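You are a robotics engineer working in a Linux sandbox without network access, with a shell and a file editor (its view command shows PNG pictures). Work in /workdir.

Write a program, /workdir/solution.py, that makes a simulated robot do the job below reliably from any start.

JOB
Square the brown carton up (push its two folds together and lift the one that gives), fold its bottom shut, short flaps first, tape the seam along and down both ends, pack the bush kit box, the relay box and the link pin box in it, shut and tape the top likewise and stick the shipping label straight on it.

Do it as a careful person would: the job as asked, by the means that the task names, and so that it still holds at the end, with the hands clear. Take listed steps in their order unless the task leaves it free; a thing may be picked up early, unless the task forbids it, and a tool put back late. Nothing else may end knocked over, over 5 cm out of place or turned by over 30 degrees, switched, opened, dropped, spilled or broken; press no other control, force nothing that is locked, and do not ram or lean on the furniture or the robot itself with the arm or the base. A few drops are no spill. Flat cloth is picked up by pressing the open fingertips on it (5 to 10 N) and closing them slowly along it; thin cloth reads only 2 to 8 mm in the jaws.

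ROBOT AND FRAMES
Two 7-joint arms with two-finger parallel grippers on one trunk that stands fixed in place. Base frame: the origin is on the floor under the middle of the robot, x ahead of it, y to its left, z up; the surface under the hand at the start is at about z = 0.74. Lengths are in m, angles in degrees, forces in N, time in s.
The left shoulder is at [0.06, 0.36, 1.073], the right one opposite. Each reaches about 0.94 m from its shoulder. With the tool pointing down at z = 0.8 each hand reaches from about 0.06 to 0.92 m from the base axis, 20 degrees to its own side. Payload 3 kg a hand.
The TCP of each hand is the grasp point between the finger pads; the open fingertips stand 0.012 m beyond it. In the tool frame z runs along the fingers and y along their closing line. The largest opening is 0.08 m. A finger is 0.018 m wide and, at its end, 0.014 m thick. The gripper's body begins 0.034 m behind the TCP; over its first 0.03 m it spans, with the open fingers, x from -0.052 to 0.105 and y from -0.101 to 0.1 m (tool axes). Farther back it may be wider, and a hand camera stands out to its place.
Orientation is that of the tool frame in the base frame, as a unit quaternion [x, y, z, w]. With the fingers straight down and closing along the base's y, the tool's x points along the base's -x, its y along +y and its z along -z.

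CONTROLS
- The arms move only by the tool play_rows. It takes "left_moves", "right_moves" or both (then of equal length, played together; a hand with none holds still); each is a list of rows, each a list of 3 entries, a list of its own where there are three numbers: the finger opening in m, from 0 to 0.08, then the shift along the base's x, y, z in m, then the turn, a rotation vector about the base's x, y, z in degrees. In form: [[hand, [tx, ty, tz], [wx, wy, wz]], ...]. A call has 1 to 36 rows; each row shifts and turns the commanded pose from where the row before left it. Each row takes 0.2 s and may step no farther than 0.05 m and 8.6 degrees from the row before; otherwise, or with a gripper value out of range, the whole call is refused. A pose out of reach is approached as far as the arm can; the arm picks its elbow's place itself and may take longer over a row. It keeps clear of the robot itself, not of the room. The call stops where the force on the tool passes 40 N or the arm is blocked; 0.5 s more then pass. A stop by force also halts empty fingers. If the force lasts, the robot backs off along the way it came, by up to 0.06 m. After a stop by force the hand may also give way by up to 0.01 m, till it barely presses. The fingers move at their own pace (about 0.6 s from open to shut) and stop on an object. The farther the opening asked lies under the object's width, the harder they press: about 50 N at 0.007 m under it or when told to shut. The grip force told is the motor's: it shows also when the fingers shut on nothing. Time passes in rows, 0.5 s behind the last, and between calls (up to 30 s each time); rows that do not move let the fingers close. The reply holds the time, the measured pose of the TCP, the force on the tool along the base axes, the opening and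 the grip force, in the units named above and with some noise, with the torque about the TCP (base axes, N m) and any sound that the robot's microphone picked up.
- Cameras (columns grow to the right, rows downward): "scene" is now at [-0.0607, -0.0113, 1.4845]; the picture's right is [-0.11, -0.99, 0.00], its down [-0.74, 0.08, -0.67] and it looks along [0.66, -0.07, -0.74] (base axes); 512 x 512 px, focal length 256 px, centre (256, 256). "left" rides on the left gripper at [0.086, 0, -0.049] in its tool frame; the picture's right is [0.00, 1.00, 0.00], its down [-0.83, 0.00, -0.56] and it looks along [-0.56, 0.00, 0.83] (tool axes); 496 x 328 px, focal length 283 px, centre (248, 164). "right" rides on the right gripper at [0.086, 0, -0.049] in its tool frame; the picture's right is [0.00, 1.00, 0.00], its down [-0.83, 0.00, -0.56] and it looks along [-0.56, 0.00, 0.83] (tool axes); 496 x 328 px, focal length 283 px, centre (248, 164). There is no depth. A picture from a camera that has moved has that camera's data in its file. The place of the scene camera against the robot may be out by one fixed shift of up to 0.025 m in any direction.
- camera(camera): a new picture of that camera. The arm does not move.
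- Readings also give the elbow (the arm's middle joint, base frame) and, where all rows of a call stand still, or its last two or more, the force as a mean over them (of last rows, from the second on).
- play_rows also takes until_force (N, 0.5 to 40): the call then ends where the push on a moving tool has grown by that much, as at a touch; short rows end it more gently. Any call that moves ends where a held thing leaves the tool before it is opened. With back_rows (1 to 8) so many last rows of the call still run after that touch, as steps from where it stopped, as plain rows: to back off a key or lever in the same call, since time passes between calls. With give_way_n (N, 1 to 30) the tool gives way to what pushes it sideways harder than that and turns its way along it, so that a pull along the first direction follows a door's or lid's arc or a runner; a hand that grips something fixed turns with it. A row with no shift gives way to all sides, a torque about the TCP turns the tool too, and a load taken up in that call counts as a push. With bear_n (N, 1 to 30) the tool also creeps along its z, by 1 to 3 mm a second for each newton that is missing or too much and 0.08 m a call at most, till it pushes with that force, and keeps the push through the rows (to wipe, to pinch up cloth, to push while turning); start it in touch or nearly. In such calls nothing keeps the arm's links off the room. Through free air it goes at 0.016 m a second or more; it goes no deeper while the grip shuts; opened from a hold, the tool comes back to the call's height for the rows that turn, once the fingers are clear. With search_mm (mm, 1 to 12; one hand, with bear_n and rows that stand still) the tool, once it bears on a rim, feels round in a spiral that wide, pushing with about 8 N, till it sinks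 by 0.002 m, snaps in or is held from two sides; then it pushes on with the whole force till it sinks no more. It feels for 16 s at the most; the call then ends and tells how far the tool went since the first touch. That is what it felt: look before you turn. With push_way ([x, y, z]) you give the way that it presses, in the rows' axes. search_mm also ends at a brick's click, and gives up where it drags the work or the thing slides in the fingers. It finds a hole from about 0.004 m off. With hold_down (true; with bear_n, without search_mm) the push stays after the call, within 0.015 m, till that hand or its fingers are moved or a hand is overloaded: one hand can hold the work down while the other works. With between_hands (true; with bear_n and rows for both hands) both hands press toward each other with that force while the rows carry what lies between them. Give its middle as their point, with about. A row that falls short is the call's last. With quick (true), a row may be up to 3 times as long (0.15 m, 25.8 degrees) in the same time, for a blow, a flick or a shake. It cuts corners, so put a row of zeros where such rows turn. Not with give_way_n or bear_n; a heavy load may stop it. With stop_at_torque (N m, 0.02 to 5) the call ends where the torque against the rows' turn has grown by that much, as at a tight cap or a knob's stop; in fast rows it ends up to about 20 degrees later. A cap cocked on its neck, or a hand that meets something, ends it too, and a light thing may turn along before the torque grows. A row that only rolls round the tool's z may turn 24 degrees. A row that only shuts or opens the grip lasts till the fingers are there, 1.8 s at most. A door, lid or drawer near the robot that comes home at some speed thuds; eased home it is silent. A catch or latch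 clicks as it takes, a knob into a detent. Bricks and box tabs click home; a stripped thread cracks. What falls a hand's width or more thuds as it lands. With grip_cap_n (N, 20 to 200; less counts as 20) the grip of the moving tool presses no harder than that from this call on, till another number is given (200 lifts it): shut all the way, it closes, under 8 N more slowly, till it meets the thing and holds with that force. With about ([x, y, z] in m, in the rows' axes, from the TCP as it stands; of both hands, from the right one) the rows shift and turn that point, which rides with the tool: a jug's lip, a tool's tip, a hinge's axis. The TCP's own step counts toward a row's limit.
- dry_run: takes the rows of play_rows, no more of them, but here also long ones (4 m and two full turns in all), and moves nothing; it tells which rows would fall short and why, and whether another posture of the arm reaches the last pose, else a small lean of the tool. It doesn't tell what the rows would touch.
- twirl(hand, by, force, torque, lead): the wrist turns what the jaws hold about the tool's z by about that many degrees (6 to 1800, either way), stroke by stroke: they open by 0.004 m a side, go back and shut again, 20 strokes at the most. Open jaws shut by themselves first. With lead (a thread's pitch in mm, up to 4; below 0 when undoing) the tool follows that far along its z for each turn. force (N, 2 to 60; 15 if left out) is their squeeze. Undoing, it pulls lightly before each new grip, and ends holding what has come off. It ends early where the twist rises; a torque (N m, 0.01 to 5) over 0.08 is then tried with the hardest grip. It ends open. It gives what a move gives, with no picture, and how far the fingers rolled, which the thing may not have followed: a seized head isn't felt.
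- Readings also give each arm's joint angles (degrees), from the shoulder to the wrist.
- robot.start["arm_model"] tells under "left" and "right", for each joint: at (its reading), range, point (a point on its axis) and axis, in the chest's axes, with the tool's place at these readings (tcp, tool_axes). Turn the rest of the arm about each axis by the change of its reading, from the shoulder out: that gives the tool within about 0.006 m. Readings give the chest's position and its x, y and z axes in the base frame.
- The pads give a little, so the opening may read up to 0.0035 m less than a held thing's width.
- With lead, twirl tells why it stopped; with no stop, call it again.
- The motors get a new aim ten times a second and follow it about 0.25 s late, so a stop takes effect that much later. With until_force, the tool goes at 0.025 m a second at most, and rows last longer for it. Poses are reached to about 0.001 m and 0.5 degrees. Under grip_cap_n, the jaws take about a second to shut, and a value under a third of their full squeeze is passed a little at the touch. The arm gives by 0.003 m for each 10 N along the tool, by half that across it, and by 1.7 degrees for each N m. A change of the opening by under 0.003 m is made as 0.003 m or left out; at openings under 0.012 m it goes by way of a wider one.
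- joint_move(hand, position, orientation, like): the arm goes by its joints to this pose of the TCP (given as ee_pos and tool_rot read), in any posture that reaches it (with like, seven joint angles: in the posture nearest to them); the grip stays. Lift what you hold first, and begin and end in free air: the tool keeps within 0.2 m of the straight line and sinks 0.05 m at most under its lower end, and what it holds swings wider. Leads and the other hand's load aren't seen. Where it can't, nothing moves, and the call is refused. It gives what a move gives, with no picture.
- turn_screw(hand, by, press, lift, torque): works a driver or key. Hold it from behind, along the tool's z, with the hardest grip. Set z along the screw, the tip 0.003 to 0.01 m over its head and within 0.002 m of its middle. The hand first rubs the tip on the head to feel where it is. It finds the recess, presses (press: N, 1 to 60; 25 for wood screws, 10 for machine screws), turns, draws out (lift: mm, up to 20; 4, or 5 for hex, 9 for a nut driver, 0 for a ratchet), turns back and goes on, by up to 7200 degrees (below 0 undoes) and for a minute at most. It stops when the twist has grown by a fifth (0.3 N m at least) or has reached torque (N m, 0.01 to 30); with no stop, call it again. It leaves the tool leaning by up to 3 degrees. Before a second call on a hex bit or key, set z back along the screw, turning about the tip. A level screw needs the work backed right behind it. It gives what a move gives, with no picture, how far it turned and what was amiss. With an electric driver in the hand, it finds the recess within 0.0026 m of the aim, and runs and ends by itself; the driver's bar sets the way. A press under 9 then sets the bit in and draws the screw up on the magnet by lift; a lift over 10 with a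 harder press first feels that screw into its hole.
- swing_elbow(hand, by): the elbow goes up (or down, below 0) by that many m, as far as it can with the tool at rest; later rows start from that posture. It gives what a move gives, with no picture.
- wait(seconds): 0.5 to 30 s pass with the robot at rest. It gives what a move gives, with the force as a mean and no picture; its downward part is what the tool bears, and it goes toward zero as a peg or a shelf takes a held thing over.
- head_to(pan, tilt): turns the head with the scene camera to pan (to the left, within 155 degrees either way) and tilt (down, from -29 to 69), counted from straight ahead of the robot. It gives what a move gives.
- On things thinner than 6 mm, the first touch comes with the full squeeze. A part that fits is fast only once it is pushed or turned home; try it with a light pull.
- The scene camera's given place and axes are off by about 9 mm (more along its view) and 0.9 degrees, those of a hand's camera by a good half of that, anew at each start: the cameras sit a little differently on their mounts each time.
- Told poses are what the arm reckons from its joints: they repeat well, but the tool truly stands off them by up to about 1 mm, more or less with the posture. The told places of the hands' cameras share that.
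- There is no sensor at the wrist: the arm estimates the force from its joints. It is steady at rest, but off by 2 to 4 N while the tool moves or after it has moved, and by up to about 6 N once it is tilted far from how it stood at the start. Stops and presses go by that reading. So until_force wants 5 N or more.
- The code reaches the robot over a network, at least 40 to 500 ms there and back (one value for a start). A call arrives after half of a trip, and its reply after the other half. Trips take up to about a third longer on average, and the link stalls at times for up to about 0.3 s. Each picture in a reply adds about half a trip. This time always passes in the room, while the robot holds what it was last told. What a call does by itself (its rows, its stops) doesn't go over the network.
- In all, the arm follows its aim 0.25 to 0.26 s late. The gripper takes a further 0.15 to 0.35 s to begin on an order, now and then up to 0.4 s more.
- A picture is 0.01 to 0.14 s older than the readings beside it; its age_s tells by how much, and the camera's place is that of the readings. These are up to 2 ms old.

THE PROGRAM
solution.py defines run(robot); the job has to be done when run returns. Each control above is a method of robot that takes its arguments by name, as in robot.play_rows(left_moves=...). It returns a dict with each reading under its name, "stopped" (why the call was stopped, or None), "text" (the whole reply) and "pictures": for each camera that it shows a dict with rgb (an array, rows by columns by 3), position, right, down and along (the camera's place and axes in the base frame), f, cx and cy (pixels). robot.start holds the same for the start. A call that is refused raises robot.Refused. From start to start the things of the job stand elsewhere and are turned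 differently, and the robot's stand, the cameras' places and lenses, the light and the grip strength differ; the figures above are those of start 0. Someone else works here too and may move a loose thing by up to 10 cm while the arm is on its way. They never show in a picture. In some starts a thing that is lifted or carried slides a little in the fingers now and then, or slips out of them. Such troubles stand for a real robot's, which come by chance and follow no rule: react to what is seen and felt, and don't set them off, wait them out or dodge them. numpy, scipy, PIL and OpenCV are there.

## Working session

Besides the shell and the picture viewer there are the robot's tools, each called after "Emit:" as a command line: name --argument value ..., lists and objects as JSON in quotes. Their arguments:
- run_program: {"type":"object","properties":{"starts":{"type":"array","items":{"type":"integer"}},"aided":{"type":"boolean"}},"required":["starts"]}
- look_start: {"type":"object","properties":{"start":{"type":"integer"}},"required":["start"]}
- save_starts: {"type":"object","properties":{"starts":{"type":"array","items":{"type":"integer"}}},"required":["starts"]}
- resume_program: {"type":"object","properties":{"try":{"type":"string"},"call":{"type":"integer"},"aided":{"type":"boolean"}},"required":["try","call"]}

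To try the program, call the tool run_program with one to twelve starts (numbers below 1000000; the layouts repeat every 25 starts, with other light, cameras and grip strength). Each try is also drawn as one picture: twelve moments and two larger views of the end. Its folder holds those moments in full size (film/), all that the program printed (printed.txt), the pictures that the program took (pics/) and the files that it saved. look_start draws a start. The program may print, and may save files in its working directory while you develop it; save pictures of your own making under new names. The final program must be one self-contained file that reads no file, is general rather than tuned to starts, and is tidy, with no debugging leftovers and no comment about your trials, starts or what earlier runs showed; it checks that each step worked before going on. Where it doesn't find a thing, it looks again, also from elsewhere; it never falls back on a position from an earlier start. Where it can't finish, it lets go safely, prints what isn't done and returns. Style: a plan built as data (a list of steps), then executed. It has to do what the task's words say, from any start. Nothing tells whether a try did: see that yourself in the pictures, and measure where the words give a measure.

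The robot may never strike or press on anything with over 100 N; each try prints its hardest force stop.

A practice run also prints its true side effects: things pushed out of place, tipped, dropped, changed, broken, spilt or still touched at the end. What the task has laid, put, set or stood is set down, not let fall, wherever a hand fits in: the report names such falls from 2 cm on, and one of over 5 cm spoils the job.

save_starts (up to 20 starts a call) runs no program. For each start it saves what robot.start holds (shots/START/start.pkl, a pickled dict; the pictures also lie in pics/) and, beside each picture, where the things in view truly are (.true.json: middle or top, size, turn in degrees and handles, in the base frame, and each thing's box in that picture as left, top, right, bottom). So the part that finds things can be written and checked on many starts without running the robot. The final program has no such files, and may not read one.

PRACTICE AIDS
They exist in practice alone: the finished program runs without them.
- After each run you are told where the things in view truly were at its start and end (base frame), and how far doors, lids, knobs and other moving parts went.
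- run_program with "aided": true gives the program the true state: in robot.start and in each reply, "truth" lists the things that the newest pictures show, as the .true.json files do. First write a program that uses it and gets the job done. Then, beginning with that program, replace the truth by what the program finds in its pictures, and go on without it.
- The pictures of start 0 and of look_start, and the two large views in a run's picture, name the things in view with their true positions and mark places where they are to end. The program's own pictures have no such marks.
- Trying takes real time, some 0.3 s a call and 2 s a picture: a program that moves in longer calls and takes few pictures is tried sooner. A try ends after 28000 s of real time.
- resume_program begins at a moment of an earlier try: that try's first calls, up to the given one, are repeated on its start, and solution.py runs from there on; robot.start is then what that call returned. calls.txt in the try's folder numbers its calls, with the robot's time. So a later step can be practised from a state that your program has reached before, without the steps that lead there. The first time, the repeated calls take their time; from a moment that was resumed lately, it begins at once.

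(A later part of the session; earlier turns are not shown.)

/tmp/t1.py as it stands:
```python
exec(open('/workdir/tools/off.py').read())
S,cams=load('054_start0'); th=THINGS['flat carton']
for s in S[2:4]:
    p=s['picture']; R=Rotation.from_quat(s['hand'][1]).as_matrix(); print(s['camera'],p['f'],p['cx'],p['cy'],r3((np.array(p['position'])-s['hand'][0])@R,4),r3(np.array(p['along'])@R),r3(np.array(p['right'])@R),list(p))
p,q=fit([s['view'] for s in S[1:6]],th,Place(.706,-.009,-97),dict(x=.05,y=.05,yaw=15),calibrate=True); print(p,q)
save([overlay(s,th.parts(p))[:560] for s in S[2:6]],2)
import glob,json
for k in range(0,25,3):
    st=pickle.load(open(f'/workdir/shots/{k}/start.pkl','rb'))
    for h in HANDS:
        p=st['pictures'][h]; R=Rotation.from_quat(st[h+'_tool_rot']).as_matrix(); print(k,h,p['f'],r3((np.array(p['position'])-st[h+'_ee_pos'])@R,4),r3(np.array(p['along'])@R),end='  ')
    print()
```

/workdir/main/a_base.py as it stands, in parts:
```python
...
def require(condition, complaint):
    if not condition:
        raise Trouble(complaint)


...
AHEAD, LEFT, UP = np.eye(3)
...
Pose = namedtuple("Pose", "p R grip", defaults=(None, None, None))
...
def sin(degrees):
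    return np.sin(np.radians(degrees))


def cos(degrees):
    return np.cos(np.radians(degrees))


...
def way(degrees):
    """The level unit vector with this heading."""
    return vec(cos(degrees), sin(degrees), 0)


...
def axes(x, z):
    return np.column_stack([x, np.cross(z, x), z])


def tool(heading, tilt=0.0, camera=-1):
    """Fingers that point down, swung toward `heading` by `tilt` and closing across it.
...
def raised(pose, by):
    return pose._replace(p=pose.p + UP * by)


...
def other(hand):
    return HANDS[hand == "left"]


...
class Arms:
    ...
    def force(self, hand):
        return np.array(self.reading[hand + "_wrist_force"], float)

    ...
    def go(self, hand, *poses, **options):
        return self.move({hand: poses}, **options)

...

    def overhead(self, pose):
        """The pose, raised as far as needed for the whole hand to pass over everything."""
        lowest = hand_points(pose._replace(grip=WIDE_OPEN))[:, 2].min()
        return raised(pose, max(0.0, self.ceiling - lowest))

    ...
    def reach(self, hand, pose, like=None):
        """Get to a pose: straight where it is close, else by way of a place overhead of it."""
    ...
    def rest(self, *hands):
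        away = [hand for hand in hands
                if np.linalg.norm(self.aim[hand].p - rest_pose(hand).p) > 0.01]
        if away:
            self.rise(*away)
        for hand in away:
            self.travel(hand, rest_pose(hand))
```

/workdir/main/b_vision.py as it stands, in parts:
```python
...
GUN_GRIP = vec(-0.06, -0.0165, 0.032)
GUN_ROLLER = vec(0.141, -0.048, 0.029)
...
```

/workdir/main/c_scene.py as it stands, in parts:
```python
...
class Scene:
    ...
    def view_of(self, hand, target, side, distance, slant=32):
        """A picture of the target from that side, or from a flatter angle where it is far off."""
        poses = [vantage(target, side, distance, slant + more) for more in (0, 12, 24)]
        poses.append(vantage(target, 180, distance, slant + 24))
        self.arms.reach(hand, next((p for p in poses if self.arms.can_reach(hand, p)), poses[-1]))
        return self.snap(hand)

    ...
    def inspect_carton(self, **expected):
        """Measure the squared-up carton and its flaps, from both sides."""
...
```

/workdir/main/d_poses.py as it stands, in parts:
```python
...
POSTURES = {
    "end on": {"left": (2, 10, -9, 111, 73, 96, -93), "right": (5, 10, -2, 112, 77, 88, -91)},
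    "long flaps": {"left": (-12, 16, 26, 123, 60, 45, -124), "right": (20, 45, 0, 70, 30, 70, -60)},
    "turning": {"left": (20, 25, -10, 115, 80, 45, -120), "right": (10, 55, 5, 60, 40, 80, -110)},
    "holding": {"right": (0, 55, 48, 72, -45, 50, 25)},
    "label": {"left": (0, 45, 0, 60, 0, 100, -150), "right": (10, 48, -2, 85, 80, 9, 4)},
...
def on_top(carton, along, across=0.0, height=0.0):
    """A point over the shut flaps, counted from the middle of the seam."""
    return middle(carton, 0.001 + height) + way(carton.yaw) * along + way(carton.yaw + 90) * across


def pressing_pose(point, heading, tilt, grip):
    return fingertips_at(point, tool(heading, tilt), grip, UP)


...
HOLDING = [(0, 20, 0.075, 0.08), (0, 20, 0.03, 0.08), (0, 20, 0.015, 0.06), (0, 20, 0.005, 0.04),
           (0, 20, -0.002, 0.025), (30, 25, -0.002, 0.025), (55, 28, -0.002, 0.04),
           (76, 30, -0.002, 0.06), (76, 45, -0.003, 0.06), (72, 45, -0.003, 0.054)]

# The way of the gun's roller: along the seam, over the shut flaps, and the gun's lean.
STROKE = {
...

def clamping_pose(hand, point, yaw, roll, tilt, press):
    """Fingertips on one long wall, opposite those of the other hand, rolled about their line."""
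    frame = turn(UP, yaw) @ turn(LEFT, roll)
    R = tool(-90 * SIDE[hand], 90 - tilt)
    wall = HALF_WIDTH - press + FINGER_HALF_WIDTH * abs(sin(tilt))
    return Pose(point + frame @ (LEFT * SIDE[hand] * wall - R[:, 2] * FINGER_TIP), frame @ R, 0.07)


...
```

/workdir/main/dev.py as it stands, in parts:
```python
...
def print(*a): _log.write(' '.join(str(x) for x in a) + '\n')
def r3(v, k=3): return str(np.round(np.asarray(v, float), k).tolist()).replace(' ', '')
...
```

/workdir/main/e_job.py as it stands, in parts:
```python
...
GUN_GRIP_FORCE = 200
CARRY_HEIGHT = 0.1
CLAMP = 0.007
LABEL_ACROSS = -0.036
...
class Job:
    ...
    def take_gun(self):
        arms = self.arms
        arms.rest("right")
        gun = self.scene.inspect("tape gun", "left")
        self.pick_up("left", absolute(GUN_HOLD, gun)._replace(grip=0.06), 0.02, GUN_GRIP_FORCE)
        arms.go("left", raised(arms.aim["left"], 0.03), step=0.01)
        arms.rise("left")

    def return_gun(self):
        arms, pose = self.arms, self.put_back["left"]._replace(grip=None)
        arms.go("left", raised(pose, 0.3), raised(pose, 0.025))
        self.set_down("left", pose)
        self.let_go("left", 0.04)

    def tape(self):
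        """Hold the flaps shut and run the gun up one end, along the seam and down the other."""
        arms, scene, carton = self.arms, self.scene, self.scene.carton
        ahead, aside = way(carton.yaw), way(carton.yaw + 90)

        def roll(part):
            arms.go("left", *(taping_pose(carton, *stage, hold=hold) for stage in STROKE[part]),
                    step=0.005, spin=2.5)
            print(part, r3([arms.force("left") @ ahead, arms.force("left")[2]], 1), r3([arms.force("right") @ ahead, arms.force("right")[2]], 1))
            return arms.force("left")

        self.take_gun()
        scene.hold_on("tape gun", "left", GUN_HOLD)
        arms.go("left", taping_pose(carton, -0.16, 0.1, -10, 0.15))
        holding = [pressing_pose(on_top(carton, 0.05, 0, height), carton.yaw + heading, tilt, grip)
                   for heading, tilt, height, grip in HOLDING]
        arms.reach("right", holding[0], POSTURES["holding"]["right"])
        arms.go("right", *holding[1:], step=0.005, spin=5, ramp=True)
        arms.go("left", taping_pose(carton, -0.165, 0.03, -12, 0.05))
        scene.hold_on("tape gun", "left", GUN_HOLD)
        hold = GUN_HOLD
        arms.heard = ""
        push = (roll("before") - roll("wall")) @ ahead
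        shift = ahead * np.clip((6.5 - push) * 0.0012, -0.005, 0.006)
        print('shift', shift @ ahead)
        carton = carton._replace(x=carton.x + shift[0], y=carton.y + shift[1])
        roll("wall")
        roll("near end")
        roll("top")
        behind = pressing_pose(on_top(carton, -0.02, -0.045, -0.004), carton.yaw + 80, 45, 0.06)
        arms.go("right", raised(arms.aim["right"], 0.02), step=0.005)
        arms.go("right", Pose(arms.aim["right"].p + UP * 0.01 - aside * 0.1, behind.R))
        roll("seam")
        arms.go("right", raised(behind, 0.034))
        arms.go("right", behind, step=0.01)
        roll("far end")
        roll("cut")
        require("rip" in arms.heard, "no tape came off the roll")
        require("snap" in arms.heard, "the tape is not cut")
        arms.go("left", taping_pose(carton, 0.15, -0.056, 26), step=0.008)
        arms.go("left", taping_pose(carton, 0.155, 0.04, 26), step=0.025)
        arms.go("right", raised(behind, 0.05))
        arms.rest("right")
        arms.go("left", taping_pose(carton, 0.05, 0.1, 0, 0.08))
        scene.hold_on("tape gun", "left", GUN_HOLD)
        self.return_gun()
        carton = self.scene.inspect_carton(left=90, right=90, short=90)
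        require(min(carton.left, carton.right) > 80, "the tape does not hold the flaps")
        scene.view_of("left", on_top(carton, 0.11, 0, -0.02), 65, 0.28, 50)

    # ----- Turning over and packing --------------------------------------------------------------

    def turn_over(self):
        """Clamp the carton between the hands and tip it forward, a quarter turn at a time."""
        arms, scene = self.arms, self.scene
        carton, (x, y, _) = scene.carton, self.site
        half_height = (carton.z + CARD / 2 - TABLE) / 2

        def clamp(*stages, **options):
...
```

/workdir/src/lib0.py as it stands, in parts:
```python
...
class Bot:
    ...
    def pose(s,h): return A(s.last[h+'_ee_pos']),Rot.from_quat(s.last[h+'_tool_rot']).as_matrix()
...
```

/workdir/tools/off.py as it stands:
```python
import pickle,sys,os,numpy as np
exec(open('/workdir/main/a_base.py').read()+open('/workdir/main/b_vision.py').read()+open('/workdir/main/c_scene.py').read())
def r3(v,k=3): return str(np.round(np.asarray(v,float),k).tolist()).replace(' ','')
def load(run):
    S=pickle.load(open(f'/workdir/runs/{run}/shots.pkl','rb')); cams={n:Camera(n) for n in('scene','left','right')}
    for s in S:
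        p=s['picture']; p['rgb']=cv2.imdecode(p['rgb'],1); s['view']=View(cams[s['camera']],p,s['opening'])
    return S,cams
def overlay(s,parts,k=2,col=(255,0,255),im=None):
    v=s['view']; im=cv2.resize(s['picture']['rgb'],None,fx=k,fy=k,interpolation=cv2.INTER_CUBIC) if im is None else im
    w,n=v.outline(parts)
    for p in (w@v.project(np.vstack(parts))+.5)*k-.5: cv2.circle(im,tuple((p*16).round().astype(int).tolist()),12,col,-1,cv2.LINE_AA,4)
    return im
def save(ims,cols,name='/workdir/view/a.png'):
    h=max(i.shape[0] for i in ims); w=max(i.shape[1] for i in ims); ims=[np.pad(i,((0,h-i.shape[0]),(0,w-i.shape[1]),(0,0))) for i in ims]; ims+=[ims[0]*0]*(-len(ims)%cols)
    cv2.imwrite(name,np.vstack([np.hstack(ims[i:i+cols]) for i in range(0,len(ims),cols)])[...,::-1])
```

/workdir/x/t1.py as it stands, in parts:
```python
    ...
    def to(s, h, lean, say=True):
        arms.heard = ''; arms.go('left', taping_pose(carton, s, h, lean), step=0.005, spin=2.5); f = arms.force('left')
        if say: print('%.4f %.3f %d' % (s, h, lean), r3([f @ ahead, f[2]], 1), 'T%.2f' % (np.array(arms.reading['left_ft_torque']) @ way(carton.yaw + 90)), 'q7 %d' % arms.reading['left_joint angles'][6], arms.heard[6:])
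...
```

Emit:
resume_program --try "061_start4" --call 237 --aided true

```text
start 4: the program crashed; ended at 486 s after 8 calls; force stops 1, the hardest at 44 N; side effects: parcel back bottom is still touched; parcel gun is still touched; picture: runs/062_start4/film.png
truly, at the start (base frame, m): brown carton middle [0.74, 0.127, 0.742], turned -90.0 degrees; bush kit box middle [0.668, -0.238, 0.758], turned -120.0 degrees; brown carton inside top [0.695, 0.127, 0.818], turned -90.0 degrees; relay box middle [0.574, 0.24, 0.758], turned 89.0 degrees; link pin box middle [0.898, 0.127, 0.755], turned 98.0 degrees; shipping label middle [0.8, -0.292, 0.815], turned -70.0 degrees; brown carton right bottom flap middle [0.656, -0.058, 0.744], turned to -0.0 degrees (shut 90.0, open 0.0); label feeder middle [0.824, -0.284, 0.777], turned -70.0 degrees; brown carton back bottom flap middle [0.652, -0.023, 0.751], turned to 0.0 degrees (shut 90.0, open 0.0); brown carton right wall middle [0.741, -0.058, 0.744], turned to 2.0 degrees (shut 90.0, open 0.0); brown carton back wall middle [0.741, -0.022, 0.751], turned to 178.0 degrees (shut 90.0, open 0.0); brown carton left bottom flap middle [0.655, 0.162, 0.748], turned to 0.0 degrees (shut 90.0, open 0.0); brown carton right top flap middle [0.826, -0.057, 0.744], turned to -0.0 degrees (shut 90.0, open 0.0); brown carton front bottom flap middle [0.651, 0.127, 0.742], turned to 0.0 degrees (shut 90.0, open 0.0); brown carton back top flap middle [0.829, -0.022, 0.751], turned to 0.0 degrees (shut 90.0, open 0.0); brown carton left wall middle [0.739, 0.163, 0.748], turned to 2.0 degrees (shut 90.0, open 0.0)
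truly, at the end (base frame, m): brown carton middle [0.62, 0.114, 0.866], turned -154.0 degrees; bush kit box middle [0.66, -0.509, 0.758], turned -90.0 degrees; brown carton inside top [0.654, 0.045, 0.911], turned -154.0 degrees; relay box middle [0.66, 0.585, 0.758], turned 0.0 degrees; link pin box middle [0.761, 0.6, 0.755], turned 90.0 degrees; shipping label middle [0.8, -0.292, 0.815], turned -70.0 degrees; brown carton back bottom flap middle [0.672, 0.011, 0.917], turned to 90.0 degrees (shut 90.0, open 0.0); brown carton back wall middle [0.689, -0.023, 0.866], turned to 89.2 degrees (shut 90.0, open 0.0); brown carton right bottom flap middle [0.588, 0.014, 0.913], turned to 89.7 degrees (shut 90.0, open 0.0); red tape gun middle [0.841, 0.14, 1.04], turned -152.0 degrees; brown carton front bottom flap middle [0.637, 0.08, 0.917], turned to 90.0 degrees (shut 90.0, open 0.0); brown carton left bottom flap middle [0.721, 0.077, 0.913], turned to 89.7 degrees (shut 90.0, open 0.0); brown carton right wall middle [0.554, -0.004, 0.866], turned to 90.8 degrees (shut 90.0, open 0.0); brown carton right top flap middle [0.554, -0.003, 0.782], turned to -0.0 degrees (shut 90.0, open 0.0); brown carton front top flap middle [0.62, 0.113, 0.778], turned to 1.4 degrees (shut 90.0, open 0.0); carton leaflet middle [1.079, 0.112, 0.873], turned -89.0 degrees
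truly, parts that move: brown carton right bottom flap turns from 90 (shut) to 0 (open) degrees: -0 at the start, -0 to 89.7 on the way, 89.7 at the end; brown carton back bottom flap turns from 90 (shut) to 0 (open) degrees: 0 at the start, 0 to 90 on the way, 90 at the end; brown carton right wall turns from 90 (shut) to 0 (open) degrees: 2 at the start, 2 to 92.4 on the way, 90.8 at the end; brown carton back wall turns from 90 (shut) to 0 (open) degrees: 178 at the start, 87.6 to 178 on the way, 89.2 at the end; brown carton left bottom flap turns from 90 (shut) to 0 (open) degrees: 0 at the start, 0 to 89.7 on the way, 89.7 at the end; brown carton right top flap turns from 90 (shut) to 0 (open) degrees: -0 at the start, -0 to -0 on the way, -0 at the end; brown carton front bottom flap turns from 90 (shut) to 0 (open) degrees: 0 at the start, 0 to 90 on the way, 90 at the end; brown carton back top flap turns from 90 (shut) to 0 (open) degrees: 0 at the start, -0.1 to 1.8 on the way, -0.1 at the end
Traceback (most recent call last):
  File "solution.py", line 1728, in run
    for st in [(0.1, 0.012, 44), (0.11, 0.012, 50), (0.116, 0.010, 50), (0.12, 0.005, 50), (0.121, 0, 50), (0.121, -0.01, 50), (0.121, -0.025, 50), (0.121, -0.04, 50), (0.121, -0.06, 50), (0.121, -0.06, 46), (0.121, -0.06, 43), (0.121, -0.06, 40), (0.121, -0.06, 37)]: to(*st)
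                                                                                                                                                                                                                                                                             ~~^^^^^
  File "solution.py", line 1725, in to
    arms.heard = ''; arms.go('left', taping_pose(carton, s, h, lean), step=0.005, spin=2.5); f = arms.force('left')
                     ~~~~~~~^^^^^^^^^^^^^^^^^^^^^^^^^^^^^^^^^^^^^^^^^^^^^^^^^^^^^^^^^^^^^^^
  File "solution.py", line 268, in go
    return self.move({hand: poses}, **options)
           ~~~~~~~~~^^^^^^^^^^^^^^^^^^^^^^^^^^
  File "solution.py", line 1672, in traced_move
    if not SPY[0] or not SPY[0].trace or 'until_force' in kw or 'bear_n' in kw: return _move(self, paths, *a, **kw)
                                                                                       ~~~~~^^^^^^^^^^^^^^^^^^^^^^^
  File "solution.py", line 258, in move
    require("as was asked" in stopped, stopped)
    ~~~~~~~^^^^^^^^^^^^^^^^^^^^^^^^^^^^^^^^^^^^
  File "solution.py", line 19, in require
    raise Trouble(complaint)
<run_path>.Trouble: stopped in row 3 (left hand): the force on the tool passed its limit at 44 N (the readings are from after the stop); the commanded pose is now the measured one
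```

```bash
cd /workdir; W=120 tools/L 60 | grep -v "heard"
```

```text
/workdir/runs/062_start4/
0.1000 0.012 44 [0.7,-2.8] T-0.25 q7 98  rip
0.1100 0.012 50 [1.3,-1.0] T-0.27 q7 106 
0.1160 0.010 50 [1.8,-1.9] T-0.77 q7 106 
0.1200 0.005 50 [3.9,0.4] T-0.47 q7 107 
0.1210 0.000 50 [4.8,5.1] T-0.00 q7 108 
0.1210 -0.010 50 [12.9,18.7] T0.50 q7 108 
0.1210 -0.025 50 [22.1,28.6] T0.63 q7 107 
   #245 STOP stopped in row 3 (left hand): the force on the tool passed its limit at 44 N (the readings [0,2,-4] [-3,-2,
```

```bash
cd /workdir; python - <<'EOF'
s=open('x/t1.py').read()
i=s.index("    for st in [")
s=s[:i]+'''    try:
        for st in [(0.11, 0.012, 50), (0.122, 0.011, 52), (0.129, 0.004, 52), (0.13, -0.008, 52), (0.126, -0.009, 52), (0.123, -0.009, 52), (0.12, -0.009, 52), (0.117, -0.009, 52), (0.117, -0.025, 52), (0.117, -0.04, 52), (0.117, -0.06, 52), (0.117, -0.06, 48), (0.118, -0.06, 45), (0.119, -0.06, 42), (0.121, -0.06, 39)]: to(*st)
        for lean, s in ((48, 0.1235), (48, 0.12), (48, 0.117), (54, 0.1235), (54, 0.12)):
            to(0.135, -0.06, lean, False); to(0.135, -0.01, lean, False); to(s, -0.01, lean); to(s, -0.06, lean); to(0.122, -0.06, 37)
        to(0.15, -0.056, 37, False); to(0.155, 0.04, 30, False)
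    except Trouble as e: print(e)
'''
open('x/t1.py','w').write(s)
EOF
tools/B from=061:9 extra=x/t1.py
```

```text
resume 061_start4 call 209 | calls.txt: 260 522.9 s camera
```

Emit:
resume_program --try "061_start4" --call 237

```text
start 4: the program ran to its end; ended at 571 s after 42 calls; force stops 0; side effects: parcel back bottom is still touched; parcel gun is still touched; picture: runs/063_start4/film.png
truly, at the start (base frame, m): brown carton middle [0.74, 0.127, 0.742], turned -90.0 degrees; bush kit box middle [0.668, -0.238, 0.758], turned -120.0 degrees; brown carton inside top [0.695, 0.127, 0.818], turned -90.0 degrees; relay box middle [0.574, 0.24, 0.758], turned 89.0 degrees; link pin box middle [0.898, 0.127, 0.755], turned 98.0 degrees; shipping label middle [0.8, -0.292, 0.815], turned -70.0 degrees; brown carton right bottom flap middle [0.656, -0.058, 0.744], turned to -0.0 degrees (shut 90.0, open 0.0); label feeder middle [0.824, -0.284, 0.777], turned -70.0 degrees; brown carton back bottom flap middle [0.652, -0.023, 0.751], turned to 0.0 degrees (shut 90.0, open 0.0); brown carton right wall middle [0.741, -0.058, 0.744], turned to 2.0 degrees (shut 90.0, open 0.0); brown carton back wall middle [0.741, -0.022, 0.751], turned to 178.0 degrees (shut 90.0, open 0.0); brown carton left bottom flap middle [0.655, 0.162, 0.748], turned to 0.0 degrees (shut 90.0, open 0.0); brown carton right top flap middle [0.826, -0.057, 0.744], turned to -0.0 degrees (shut 90.0, open 0.0); brown carton front bottom flap middle [0.651, 0.127, 0.742], turned to 0.0 degrees (shut 90.0, open 0.0); brown carton back top flap middle [0.829, -0.022, 0.751], turned to 0.0 degrees (shut 90.0, open 0.0); brown carton left wall middle [0.739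, 0.163, 0.748], turned to 2.0 degrees (shut 90.0, open 0.0)
truly, at the end (base frame, m): brown carton middle [0.623, 0.115, 0.866], turned -155.0 degrees; bush kit box middle [0.66, -0.509, 0.758], turned -90.0 degrees; brown carton inside top [0.656, 0.045, 0.911], turned -155.0 degrees; relay box middle [0.66, 0.585, 0.758], turned 0.0 degrees; link pin box middle [0.761, 0.6, 0.755], turned 90.0 degrees; shipping label middle [0.8, -0.292, 0.815], turned -70.0 degrees; brown carton back bottom flap middle [0.675, 0.012, 0.917], turned to 90.0 degrees (shut 90.0, open 0.0); brown carton back wall middle [0.692, -0.023, 0.866], turned to 89.1 degrees (shut 90.0, open 0.0); brown carton right bottom flap middle [0.591, 0.015, 0.913], turned to 89.7 degrees (shut 90.0, open 0.0); red tape gun middle [0.825, 0.126, 1.105], turned -154.0 degrees; brown carton front bottom flap middle [0.64, 0.08, 0.917], turned to 89.8 degrees (shut 90.0, open 0.0); brown carton right wall middle [0.556, -0.002, 0.866], turned to 90.9 degrees (shut 90.0, open 0.0); brown carton right top flap middle [0.556, -0.002, 0.782], turned to -0.0 degrees (shut 90.0, open 0.0); brown carton front top flap middle [0.623, 0.114, 0.778], turned to 1.0 degrees (shut 90.0, open 0.0); label feeder middle [0.824, -0.284, 0.777], turned -70.0 degrees; carton leaflet middle [1.079, 0.112, 0.873], turned -89.0 degrees
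truly, parts that move: brown carton right bottom flap turns from 90 (shut) to 0 (open) degrees: -0 at the start, -0 to 89.7 on the way, 89.7 at the end; brown carton back bottom flap turns from 90 (shut) to 0 (open) degrees: 0 at the start, 0 to 90 on the way, 90 at the end; brown carton right wall turns from 90 (shut) to 0 (open) degrees: 2 at the start, 2 to 90.9 on the way, 90.9 at the end; brown carton back wall turns from 90 (shut) to 0 (open) degrees: 178 at the start, 89.1 to 178 on the way, 89.1 at the end; brown carton left bottom flap turns from 90 (shut) to 0 (open) degrees: 0 at the start, 0 to 0 on the way, 0 at the end; brown carton right top flap turns from 90 (shut) to 0 (open) degrees: -0 at the start, -0 to -0 on the way, -0 at the end; brown carton front bottom flap turns from 90 (shut) to 0 (open) degrees: 0 at the start, 0 to 90 on the way, 89.8 at the end; brown carton back top flap turns from 90 (shut) to 0 (open) degrees: 0 at the start, 0 to 0 on the way, 0 at the end
```

```bash
cd /workdir; W=120 tools/L 60 | grep -v "heard"
```

```text
/workdir/runs/063_start4/
0.1100 0.012 50 [0.9,-0.6] T-0.10 q7 106  rip
0.1220 0.011 52 [0.5,-4.5] T-0.80 q7 110 
0.1290 0.004 52 [1.5,-3.9] T-0.67 q7 111 
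0.1300 -0.008 52 [1.3,-4.3] T-0.74 q7 110 
0.1260 -0.009 52 [3.4,-4.3] T-0.88 q7 109 
0.1230 -0.009 52 [6.2,-4.4] T-1.28 q7 108  rip
0.1200 -0.009 52 [8.5,-5.3] T-1.62 q7 107 
0.1170 -0.009 52 [9.4,-4.5] T-1.41 q7 106 
0.1170 -0.025 52 [7.4,-3.2] T-1.59 q7 105  rip
0.1170 -0.040 52 [8.3,-2.8] T-1.54 q7 104  rip
0.1170 -0.060 52 [7.2,-2.5] T-1.39 q7 103 
0.1170 -0.060 48 [8.0,-6.0] T-1.44 q7 97 
0.1180 -0.060 45 [5.6,-5.6] T-1.25 q7 95 
0.1190 -0.060 42 [6.8,-5.5] T-1.05 q7 91  snap
0.1210 -0.060 39 [8.5,-1.6] T-0.92 q7 88 
0.1235 -0.010 48 [2.2,-4.7] T-0.56 q7 104 
0.1235 -0.060 48 [2.1,-3.8] T-0.59 q7 100 
0.1220 -0.060 37 [8.1,-2.8] T-1.10 q7 85 
0.1200 -0.010 48 [5.4,-4.7] T-0.97 q7 103  rip
0.1200 -0.060 48 [5.0,-3.5] T-1.15 q7 98 
0.1220 -0.060 37 [10.2,-2.1] T-1.44 q7 85  snap
0.1170 -0.010 48 [6.1,-5.1] T-1.13 q7 102  rip
0.1170 -0.060 48 [5.1,-2.8] T-1.41 q7 98  rip
0.1220 -0.060 37 [9.2,-3.6] T-1.13 q7 85  snap
0.1235 -0.010 54 [2.6,-3.7] T-0.72 q7 111 
0.1235 -0.060 54 [2.0,-4.4] T-0.56 q7 107 
0.1220 -0.060 37 [7.1,-2.8] T-0.98 q7 86 
0.1200 -0.010 54 [4.6,-4.7] T-0.64 q7 110 
0.1200 -0.060 54 [1.0,-3.6] T-0.79 q7 107 
0.1220 -0.060 37 [5.8,-5.0] T-0.83 q7 86 
```

```bash
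cd /workdir; python - <<'EOF'
s=open('main/d_poses.py').read()
i=s.index("# The way of the gun's roller"); j=s.index("def clamping_pose")
s=s[:i]+'''# The way of the gun's roller: along the seam, over the shut flaps, and the gun's lean. Each part
# but the first begins where the roller has felt its way onto a face of the carton.
STROKE = {
    "approach": [(-0.155, -0.06, -15), (-0.134, -0.06, -15)],
    "near end": [(-0.116, -0.06, -15), (-0.116, -0.004, -15), (-0.115, 0.006, -15),
                 (-0.112, 0.014, -15), (-0.108, 0.026, -15), (-0.1, 0.026, -15), (-0.1, 0.02, -15)],
    "onto the top": [(-0.1, 0.0115, -15), (-0.085, 0.012, -15)],
    "seam": [(-0.03, 0.0125, 0), (0.03, 0.0125, 15), (0.08, 0.011, 35)],
    "round the edge": [(0.11, 0.009, 50), (0.125, 0.009, 50), (0.136, 0.002, 50),
                       (0.138, -0.008, 50), (0.133, -0.009, 50)],
    "far end": [(0.119, -0.009, 50), (0.118, -0.06, 50)],
    "away": [(0.15, -0.056, 35), (0.155, 0.04, 30)],
}
GUN_HOLD = Pose(GUN_GRIP, tool(0))


def taping_pose(carton, along, height, lean, across=0.0):
    """The hand that holds the gun with its roller there, leaning forward by `lean`."""
    gun = axes(-UP * cos(lean) - way(carton.yaw) * sin(lean), way(carton.yaw + 90))
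    return Pose(on_top(carton, along, across, height) + gun @ (GUN_GRIP - GUN_ROLLER),
                gun @ GUN_HOLD.R)


'''+s[j:]
s=s.replace("(76, 45, -0.003, 0.06), (72, 45, -0.003, 0.054)]","(76, 45, -0.003, 0.06), (72, 45, -0.005, 0.054)]")
open('main/d_poses.py','w').write(s)

s=open('main/a_base.py').read()
s=s.replace('''    def overhead(self, pose):''','''    def press(self, hand, direction, force, give):
        """Advance in short moves until the push has grown by `force`; `give` is in m per N."""
        free = self.force(hand)
        for _ in range(7):
            missing = force - (free - self.force(hand)) @ direction
            if missing < 1:
                return
            self.go(hand, Pose(self.aim[hand].p + direction * min(missing * give, 0.006)))
        require(missing < force / 2, f"the {hand} hand finds nothing to press on")

    def overhead(self, pose):''')
open('main/a_base.py','w').write(s)

s=open('main/e_job.py').read()
i=s.index("    def tape(self)"); j=s.index("    # ----- Turning over")
s=s[:i]+'''    def tape(self):
        """Hold the flaps shut and run the gun up one end, along the seam and down the other."""
        arms, scene, carton = self.arms, self.scene, self.scene.carton
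        ahead, aside = way(carton.yaw), way(carton.yaw + 90)
        felt = np.zeros(3)

        def roll(stages, onto=None, give=0.0011):
            poses = [taping_pose(carton, *stage) for stage in stages]
            if onto is not None:
                arms.press("left", onto, ROLLER_FORCE, give)
                felt[:] = arms.aim["left"].p - poses[0].p
            arms.go("left", *(pose._replace(p=pose.p + felt) for pose in poses), step=0.005,
                    spin=2.5)
            print(stages[-1], r3([felt @ ahead, felt[2]], 4), r3([arms.force("left") @ ahead, arms.force("left")[2]], 1), r3([arms.force("right") @ ahead, arms.force("right")[2]], 1), arms.heard.count('rip'))

        self.take_gun()
        arms.go("left", taping_pose(carton, -0.16, 0.1, -10, 0.15))
        holding = [pressing_pose(on_top(carton, 0.05, 0, height), carton.yaw + heading, tilt, grip)
                   for heading, tilt, height, grip in HOLDING]
        arms.reach("right", holding[0], POSTURES["holding"]["right"])
        arms.go("right", *holding[1:], step=0.005, spin=5, ramp=True)
        arms.go("left", taping_pose(carton, -0.165, 0.03, -12, 0.05))
        arms.heard = ""
        roll(STROKE["approach"])
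        roll(STROKE["near end"], ahead)
        roll(STROKE["onto the top"], -UP, 0.0004)
        behind = pressing_pose(on_top(carton, -0.02, -0.045, -0.006), carton.yaw + 80, 45, 0.06)
        arms.go("right", raised(arms.aim["right"], 0.02), step=0.005)
        arms.go("right", Pose(arms.aim["right"].p + UP * 0.01 - aside * 0.1, behind.R))
        roll(STROKE["seam"])
        arms.go("right", raised(behind, 0.034))
        arms.go("right", behind, step=0.01)
        roll(STROKE["round the edge"])
        roll(STROKE["far end"], -ahead)
        for lean in (44, 39, 35, 31, 27):
            if "snap" not in arms.heard:
                roll([(0.118 + (44 - lean) * 0.0003, -0.06, lean)])
        require("rip" in arms.heard, "no tape came off the roll")
        require("snap" in arms.heard, "the tape is not cut")
        roll(STROKE["away"])
        arms.go("right", raised(behind, 0.05))
        arms.rest("right")
        arms.go("left", taping_pose(carton, 0.05, 0.1, 0, 0.08))
        self.return_gun()
        carton = self.scene.inspect_carton(left=90, right=90, short=90)
        require(min(carton.left, carton.right) > 80, "the tape does not hold the flaps")
        scene.view_of("left", on_top(carton, 0.11, 0, -0.02), 65, 0.28, 50)
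        scene.view_of("right", on_top(carton, -0.11, 0, -0.02), carton.yaw - 160, 0.26, 50)

'''+s[j:]
s=s.replace("CARRY_HEIGHT = 0.1\n","ROLLER_FORCE = 8\nCARRY_HEIGHT = 0.1\n")
open('main/e_job.py','w').write(s)
EOF
tools/B from=060:9 last=15 v=10
```

```text
resume 060_start4 call 209 | calls.txt: 286 514.3 s camera
```

Emit:
resume_program --try "060_start4" --call 209 --aided true

```text
start 4: the program ran to its end; ended at 663 s after 116 calls; force stops 0; side effects: none; picture: runs/064_start4/film.png
truly, at the start (base frame, m): brown carton middle [0.74, 0.127, 0.742], turned -90.0 degrees; bush kit box middle [0.668, -0.238, 0.758], turned -120.0 degrees; brown carton inside top [0.695, 0.127, 0.818], turned -90.0 degrees; relay box middle [0.574, 0.24, 0.758], turned 89.0 degrees; link pin box middle [0.898, 0.127, 0.755], turned 98.0 degrees; shipping label middle [0.8, -0.292, 0.815], turned -70.0 degrees; brown carton right bottom flap middle [0.656, -0.058, 0.744], turned to -0.0 degrees (shut 90.0, open 0.0); label feeder middle [0.824, -0.284, 0.777], turned -70.0 degrees; brown carton back bottom flap middle [0.652, -0.023, 0.751], turned to 0.0 degrees (shut 90.0, open 0.0); brown carton right wall middle [0.741, -0.058, 0.744], turned to 2.0 degrees (shut 90.0, open 0.0); brown carton back wall middle [0.741, -0.022, 0.751], turned to 178.0 degrees (shut 90.0, open 0.0); brown carton left bottom flap middle [0.655, 0.162, 0.748], turned to 0.0 degrees (shut 90.0, open 0.0); brown carton right top flap middle [0.826, -0.057, 0.744], turned to -0.0 degrees (shut 90.0, open 0.0); brown carton front bottom flap middle [0.651, 0.127, 0.742], turned to 0.0 degrees (shut 90.0, open 0.0); brown carton back top flap middle [0.829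, -0.022, 0.751], turned to 0.0 degrees (shut 90.0, open 0.0); brown carton left wall middle [0.739, 0.163, 0.748], turned to 2.0 degrees (shut 90.0, open 0.0)
truly, at the end (base frame, m): brown carton middle [0.659, 0.116, 0.792], turned 0.0 degrees; bush kit box middle [0.664, -0.211, 0.758], turned -111.0 degrees; brown carton inside top [0.66, 0.039, 0.748], turned 0.0 degrees; relay box middle [0.665, -0.009, 0.762], turned 1.0 degrees; link pin box middle [0.761, 0.6, 0.755], turned 90.0 degrees; shipping label middle [0.8, -0.292, 0.815], turned -70.0 degrees; brown carton back top flap middle [0.659, -0.065, 0.87], turned to -45.5 degrees (shut 90.0, open 0.0); brown carton back wall middle [0.659, -0.038, 0.792], turned to 89.6 degrees (shut 90.0, open 0.0); brown carton left top flap middle [0.547, 0.038, 0.877], turned to 0.2 degrees (shut 90.0, open 0.0); brown carton right top flap middle [0.771, 0.04, 0.877], turned to -0.0 degrees (shut 90.0, open 0.0); brown carton back bottom flap middle [0.659, 0.0, 0.742], turned to 90.2 degrees (shut 90.0, open 0.0); brown carton left wall middle [0.547, 0.038, 0.792], turned to 90.4 degrees (shut 90.0, open 0.0); brown carton right wall middle [0.771, 0.04, 0.792], turned to 90.4 degrees (shut 90.0, open 0.0); label feeder middle [0.824, -0.284, 0.777], turned -70.0 degrees; brown carton left bottom flap middle [0.585, 0.038, 0.746], turned to 89.9 degrees (shut 90.0, open 0.0); brown carton right bottom flap middle [0.733, 0.04, 0.746], turned to 89.9 degrees (shut 90.0, open 0.0)
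truly, parts that move: brown carton right bottom flap turns from 90 (shut) to 0 (open) degrees: -0 at the start, -0 to 90 on the way, 89.9 at the end; brown carton back bottom flap turns from 90 (shut) to 0 (open) degrees: 0 at the start, 0 to 90.3 on the way, 90.2 at the end; brown carton right wall turns from 90 (shut) to 0 (open) degrees: 2 at the start, 2 to 92.4 on the way, 90.4 at the end; brown carton back wall turns from 90 (shut) to 0 (open) degrees: 178 at the start, 87.6 to 178 on the way, 89.6 at the end; brown carton left bottom flap turns from 90 (shut) to 0 (open) degrees: 0 at the start, 0 to 90 on the way, 89.9 at the end; brown carton right top flap turns from 90 (shut) to 0 (open) degrees: -0 at the start, -0 to -0 on the way, -0 at the end; brown carton front bottom flap turns from 90 (shut) to 0 (open) degrees: 0 at the start, 0 to 90.3 on the way, 90.2 at the end; brown carton back top flap turns from 90 (shut) to 0 (open) degrees: 0 at the start, -45.6 to 2.3 on the way, -45.5 at the end
```

```bash
cd /workdir; W=190 tools/L 80 | grep -v "heard rip"; python tools/unroll.py 064 10 2
```

```text
/workdir/runs/064_start4/
[9] tape the bottom #209 t399 real 0
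   fit tape gun [0.782,0.401] -5.8 q0.99 err -1.4 0.0 0.2
(-0.134, -0.06, -15) [0.0,0.0] [-0.9,-5.5] [-1.0,12.0] 0
(-0.1, 0.02, -15) [0.009,0.0] [0.9,-4.3] [1.2,12.2] 2
(-0.085, 0.012, -15) [0.009,-0.0003] [-0.9,2.4] [1.6,12.1] 3
(0.08, 0.011, 35) [0.009,-0.0003] [-0.4,4.2] [-1.8,0.5] 12
(0.133, -0.009, 50) [0.009,-0.0003] [1.7,-4.8] [-1.8,15.3] 13
(0.118, -0.06, 50) [-0.003,-0.0003] [7.6,-2.4] [-0.8,15.6] 15
   #252 heard snap
(0.118, -0.06, 44) [-0.003,-0.0003] [8.2,-6.0] [-0.8,15.1] 15
(0.155, 0.04, 30) [-0.003,-0.0003] [1.9,-6.6] [-0.5,15.4] 15
   fit carton [0.6549,0.0468] 27.6 z0.917 [2,110,88,88] q0.69 | true [0.654,0.047,0.911] -153 b:90,90,90,90 t:1,-,0,0 w90
[10] turn the carton over #273 t545 real 176
   #274 join l [0.554,0.144,1.116] F[2,0,-1] g0.080 q[22,-15,-4,140,84,37,-110]
   #275 play r [0.488,-0.08,1.055] F[0,1,1] g0.080 q[20,-12,13,140,13,35,-24]
   #276 join r [0.677,-0.092,1.116] F[-2,0,0] g0.080 q[-1,32,13,78,50,93,-114]
   #277 play l [0.566,0.121,0.892] F[2,2,-1] g0.070 q[22,20,-9,139,125,67,-160] r [0.665,-0.069,0.892] F[0,0,1] g0.070 q[-2,55,15,79,58,89,-133]
   #278 play l [0.573,0.106,0.906] F[-6,11,-4] g0.070 q[23,19,-8,137,126,65,-158] r [0.659,-0.056,0.908] F[6,-10,-2] g0.070 q[-2,52,16,82,59,88,-132]
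   #279 play l [0.722,0.131,0.914] F[2,13,1] g0.070 q[9,49,-8,91,97,93,-49] r [0.722,-0.051,0.912] F[-1,-10,-1] g0.070 q[-4,52,18,88,86,74,-49]
   #280 play l [0.721,0.139,0.899] F[1,1,-1] g0.070 q[8,51,-8,90,96,93,-50] r [0.721,-0.059,0.899] F[-1,1,2] g0.070 q[-5,53,18,88,85,75,-50]
   #281 play l [0.663,0.138,0.899] F[2,1,-2] g0.070 q[10,43,-9,104,96,94,-56] r [0.664,-0.059,0.899] F[0,0,0] g0.070 q[-7,46,20,102,88,74,-57]
   #282 play l [0.665,0.131,0.899] F[0,14,0] g0.070 q[10,44,-9,104,96,93,-56] r [0.666,-0.051,0.899] F[-2,-13,3] g0.070 q[-6,46,20,101,89,73,-56]
   #283 play l [0.706,0.133,0.844] F[2,13,-1] g0.070 q[12,50,-9,93,90,81,38] r [0.707,-0.052,0.843] F[-2,-12,1] g0.070 q[1,52,14,90,81,65,41]
   #284 play l [0.704,0.14,0.828] F[0,0,-1] g0.070 q[12,52,-11,92,91,82,37] r [0.705,-0.06,0.828] F[-1,2,0] g0.070 q[0,54,14,90,81,65,39]
   #285 play l [0.705,0.212,1.028] F[1,1,-3] g0.070 q[9,30,-16,99,82,90,51] r [0.705,-0.132,1.028] F[-1,1,1] g0.070 q[-6,30,13,100,77,74,53]
   #286 play l [0.705,0.212,1.083] F[1,1,-2] g0.070 q[9,26,-16,99,81,90,56] r [0.706,-0.132,1.084] F[0,0,0] g0.070 q[-7,25,13,99,76,75,58]
   #287 join l [0.556,0.189,1.132] F[1,2,0] g0.070 q[12,-8,6,119,3,65,-39]
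   #288 play l [0.556,0.188,1.133] F[1,2,1] g0.080 q[12,-8,6,119,3,66,-38]
   #290 join r [0.556,-0.108,1.134] F[0,-1,1] g0.070 q[7,-3,19,113,3,66,-30]
   #291 play r [0.556,-0.108,1.133] F[0,-1,1] g0.080 q[7,-3,19,113,3,66,-30]
   fit carton [0.6603,0.0396] 0.6 z0.844 [1,3,3,3] q0.85 | true [0.654,0.047,0.911] -153 b:90,90,89,89 t:0,0,0,0 w90
[11] spread the top flaps #292 t590 real 217
   fit carton [0.6596,0.0407] 1.3 z0.844 [1,-46,-47,3] q0.74 | true [0.659,0.039,0.748] 1 b:90,90,89,89 t:-46,-45,0,0 w90
[12] pack the relay box #302 t610 real 230
   fit relay box [0.659,0.586] -89.9 q1.00 err -1.1 0.5 0.1
[13] pack the bush kit box #316 t642 real 258
   fit bush kit box [0.66,-0.51] -89.6 q0.97 err 0.5 -0.6 0.4
   #325 heard thud
   #325 STOP stopped in row 16 (right hand): the held thing left the tool; the commanded pose is now th [0,1,-1] [-1,0,1]
   TROUBLE #325 stopped in row 16 (right hand): the held thing left the tool; the commanded pose is now the measured one @ pack:1514,go:268
end #325 t663 real 273
271 left near [ 0.14  0.13  0.07  0.02 -0.02 -0.06 -0.08 -0.08] far [0.15 0.14 0.15 0.15 0.16 0.16 0.   0.  ] top 0.16
273 right near [0.28 0.21 0.21 0.2  0.2  0.2  0.01 0.  ] far [ 0.12  0.12  0.11  0.08  0.05  0.03  0.02 -0.  ] top 0.16
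```

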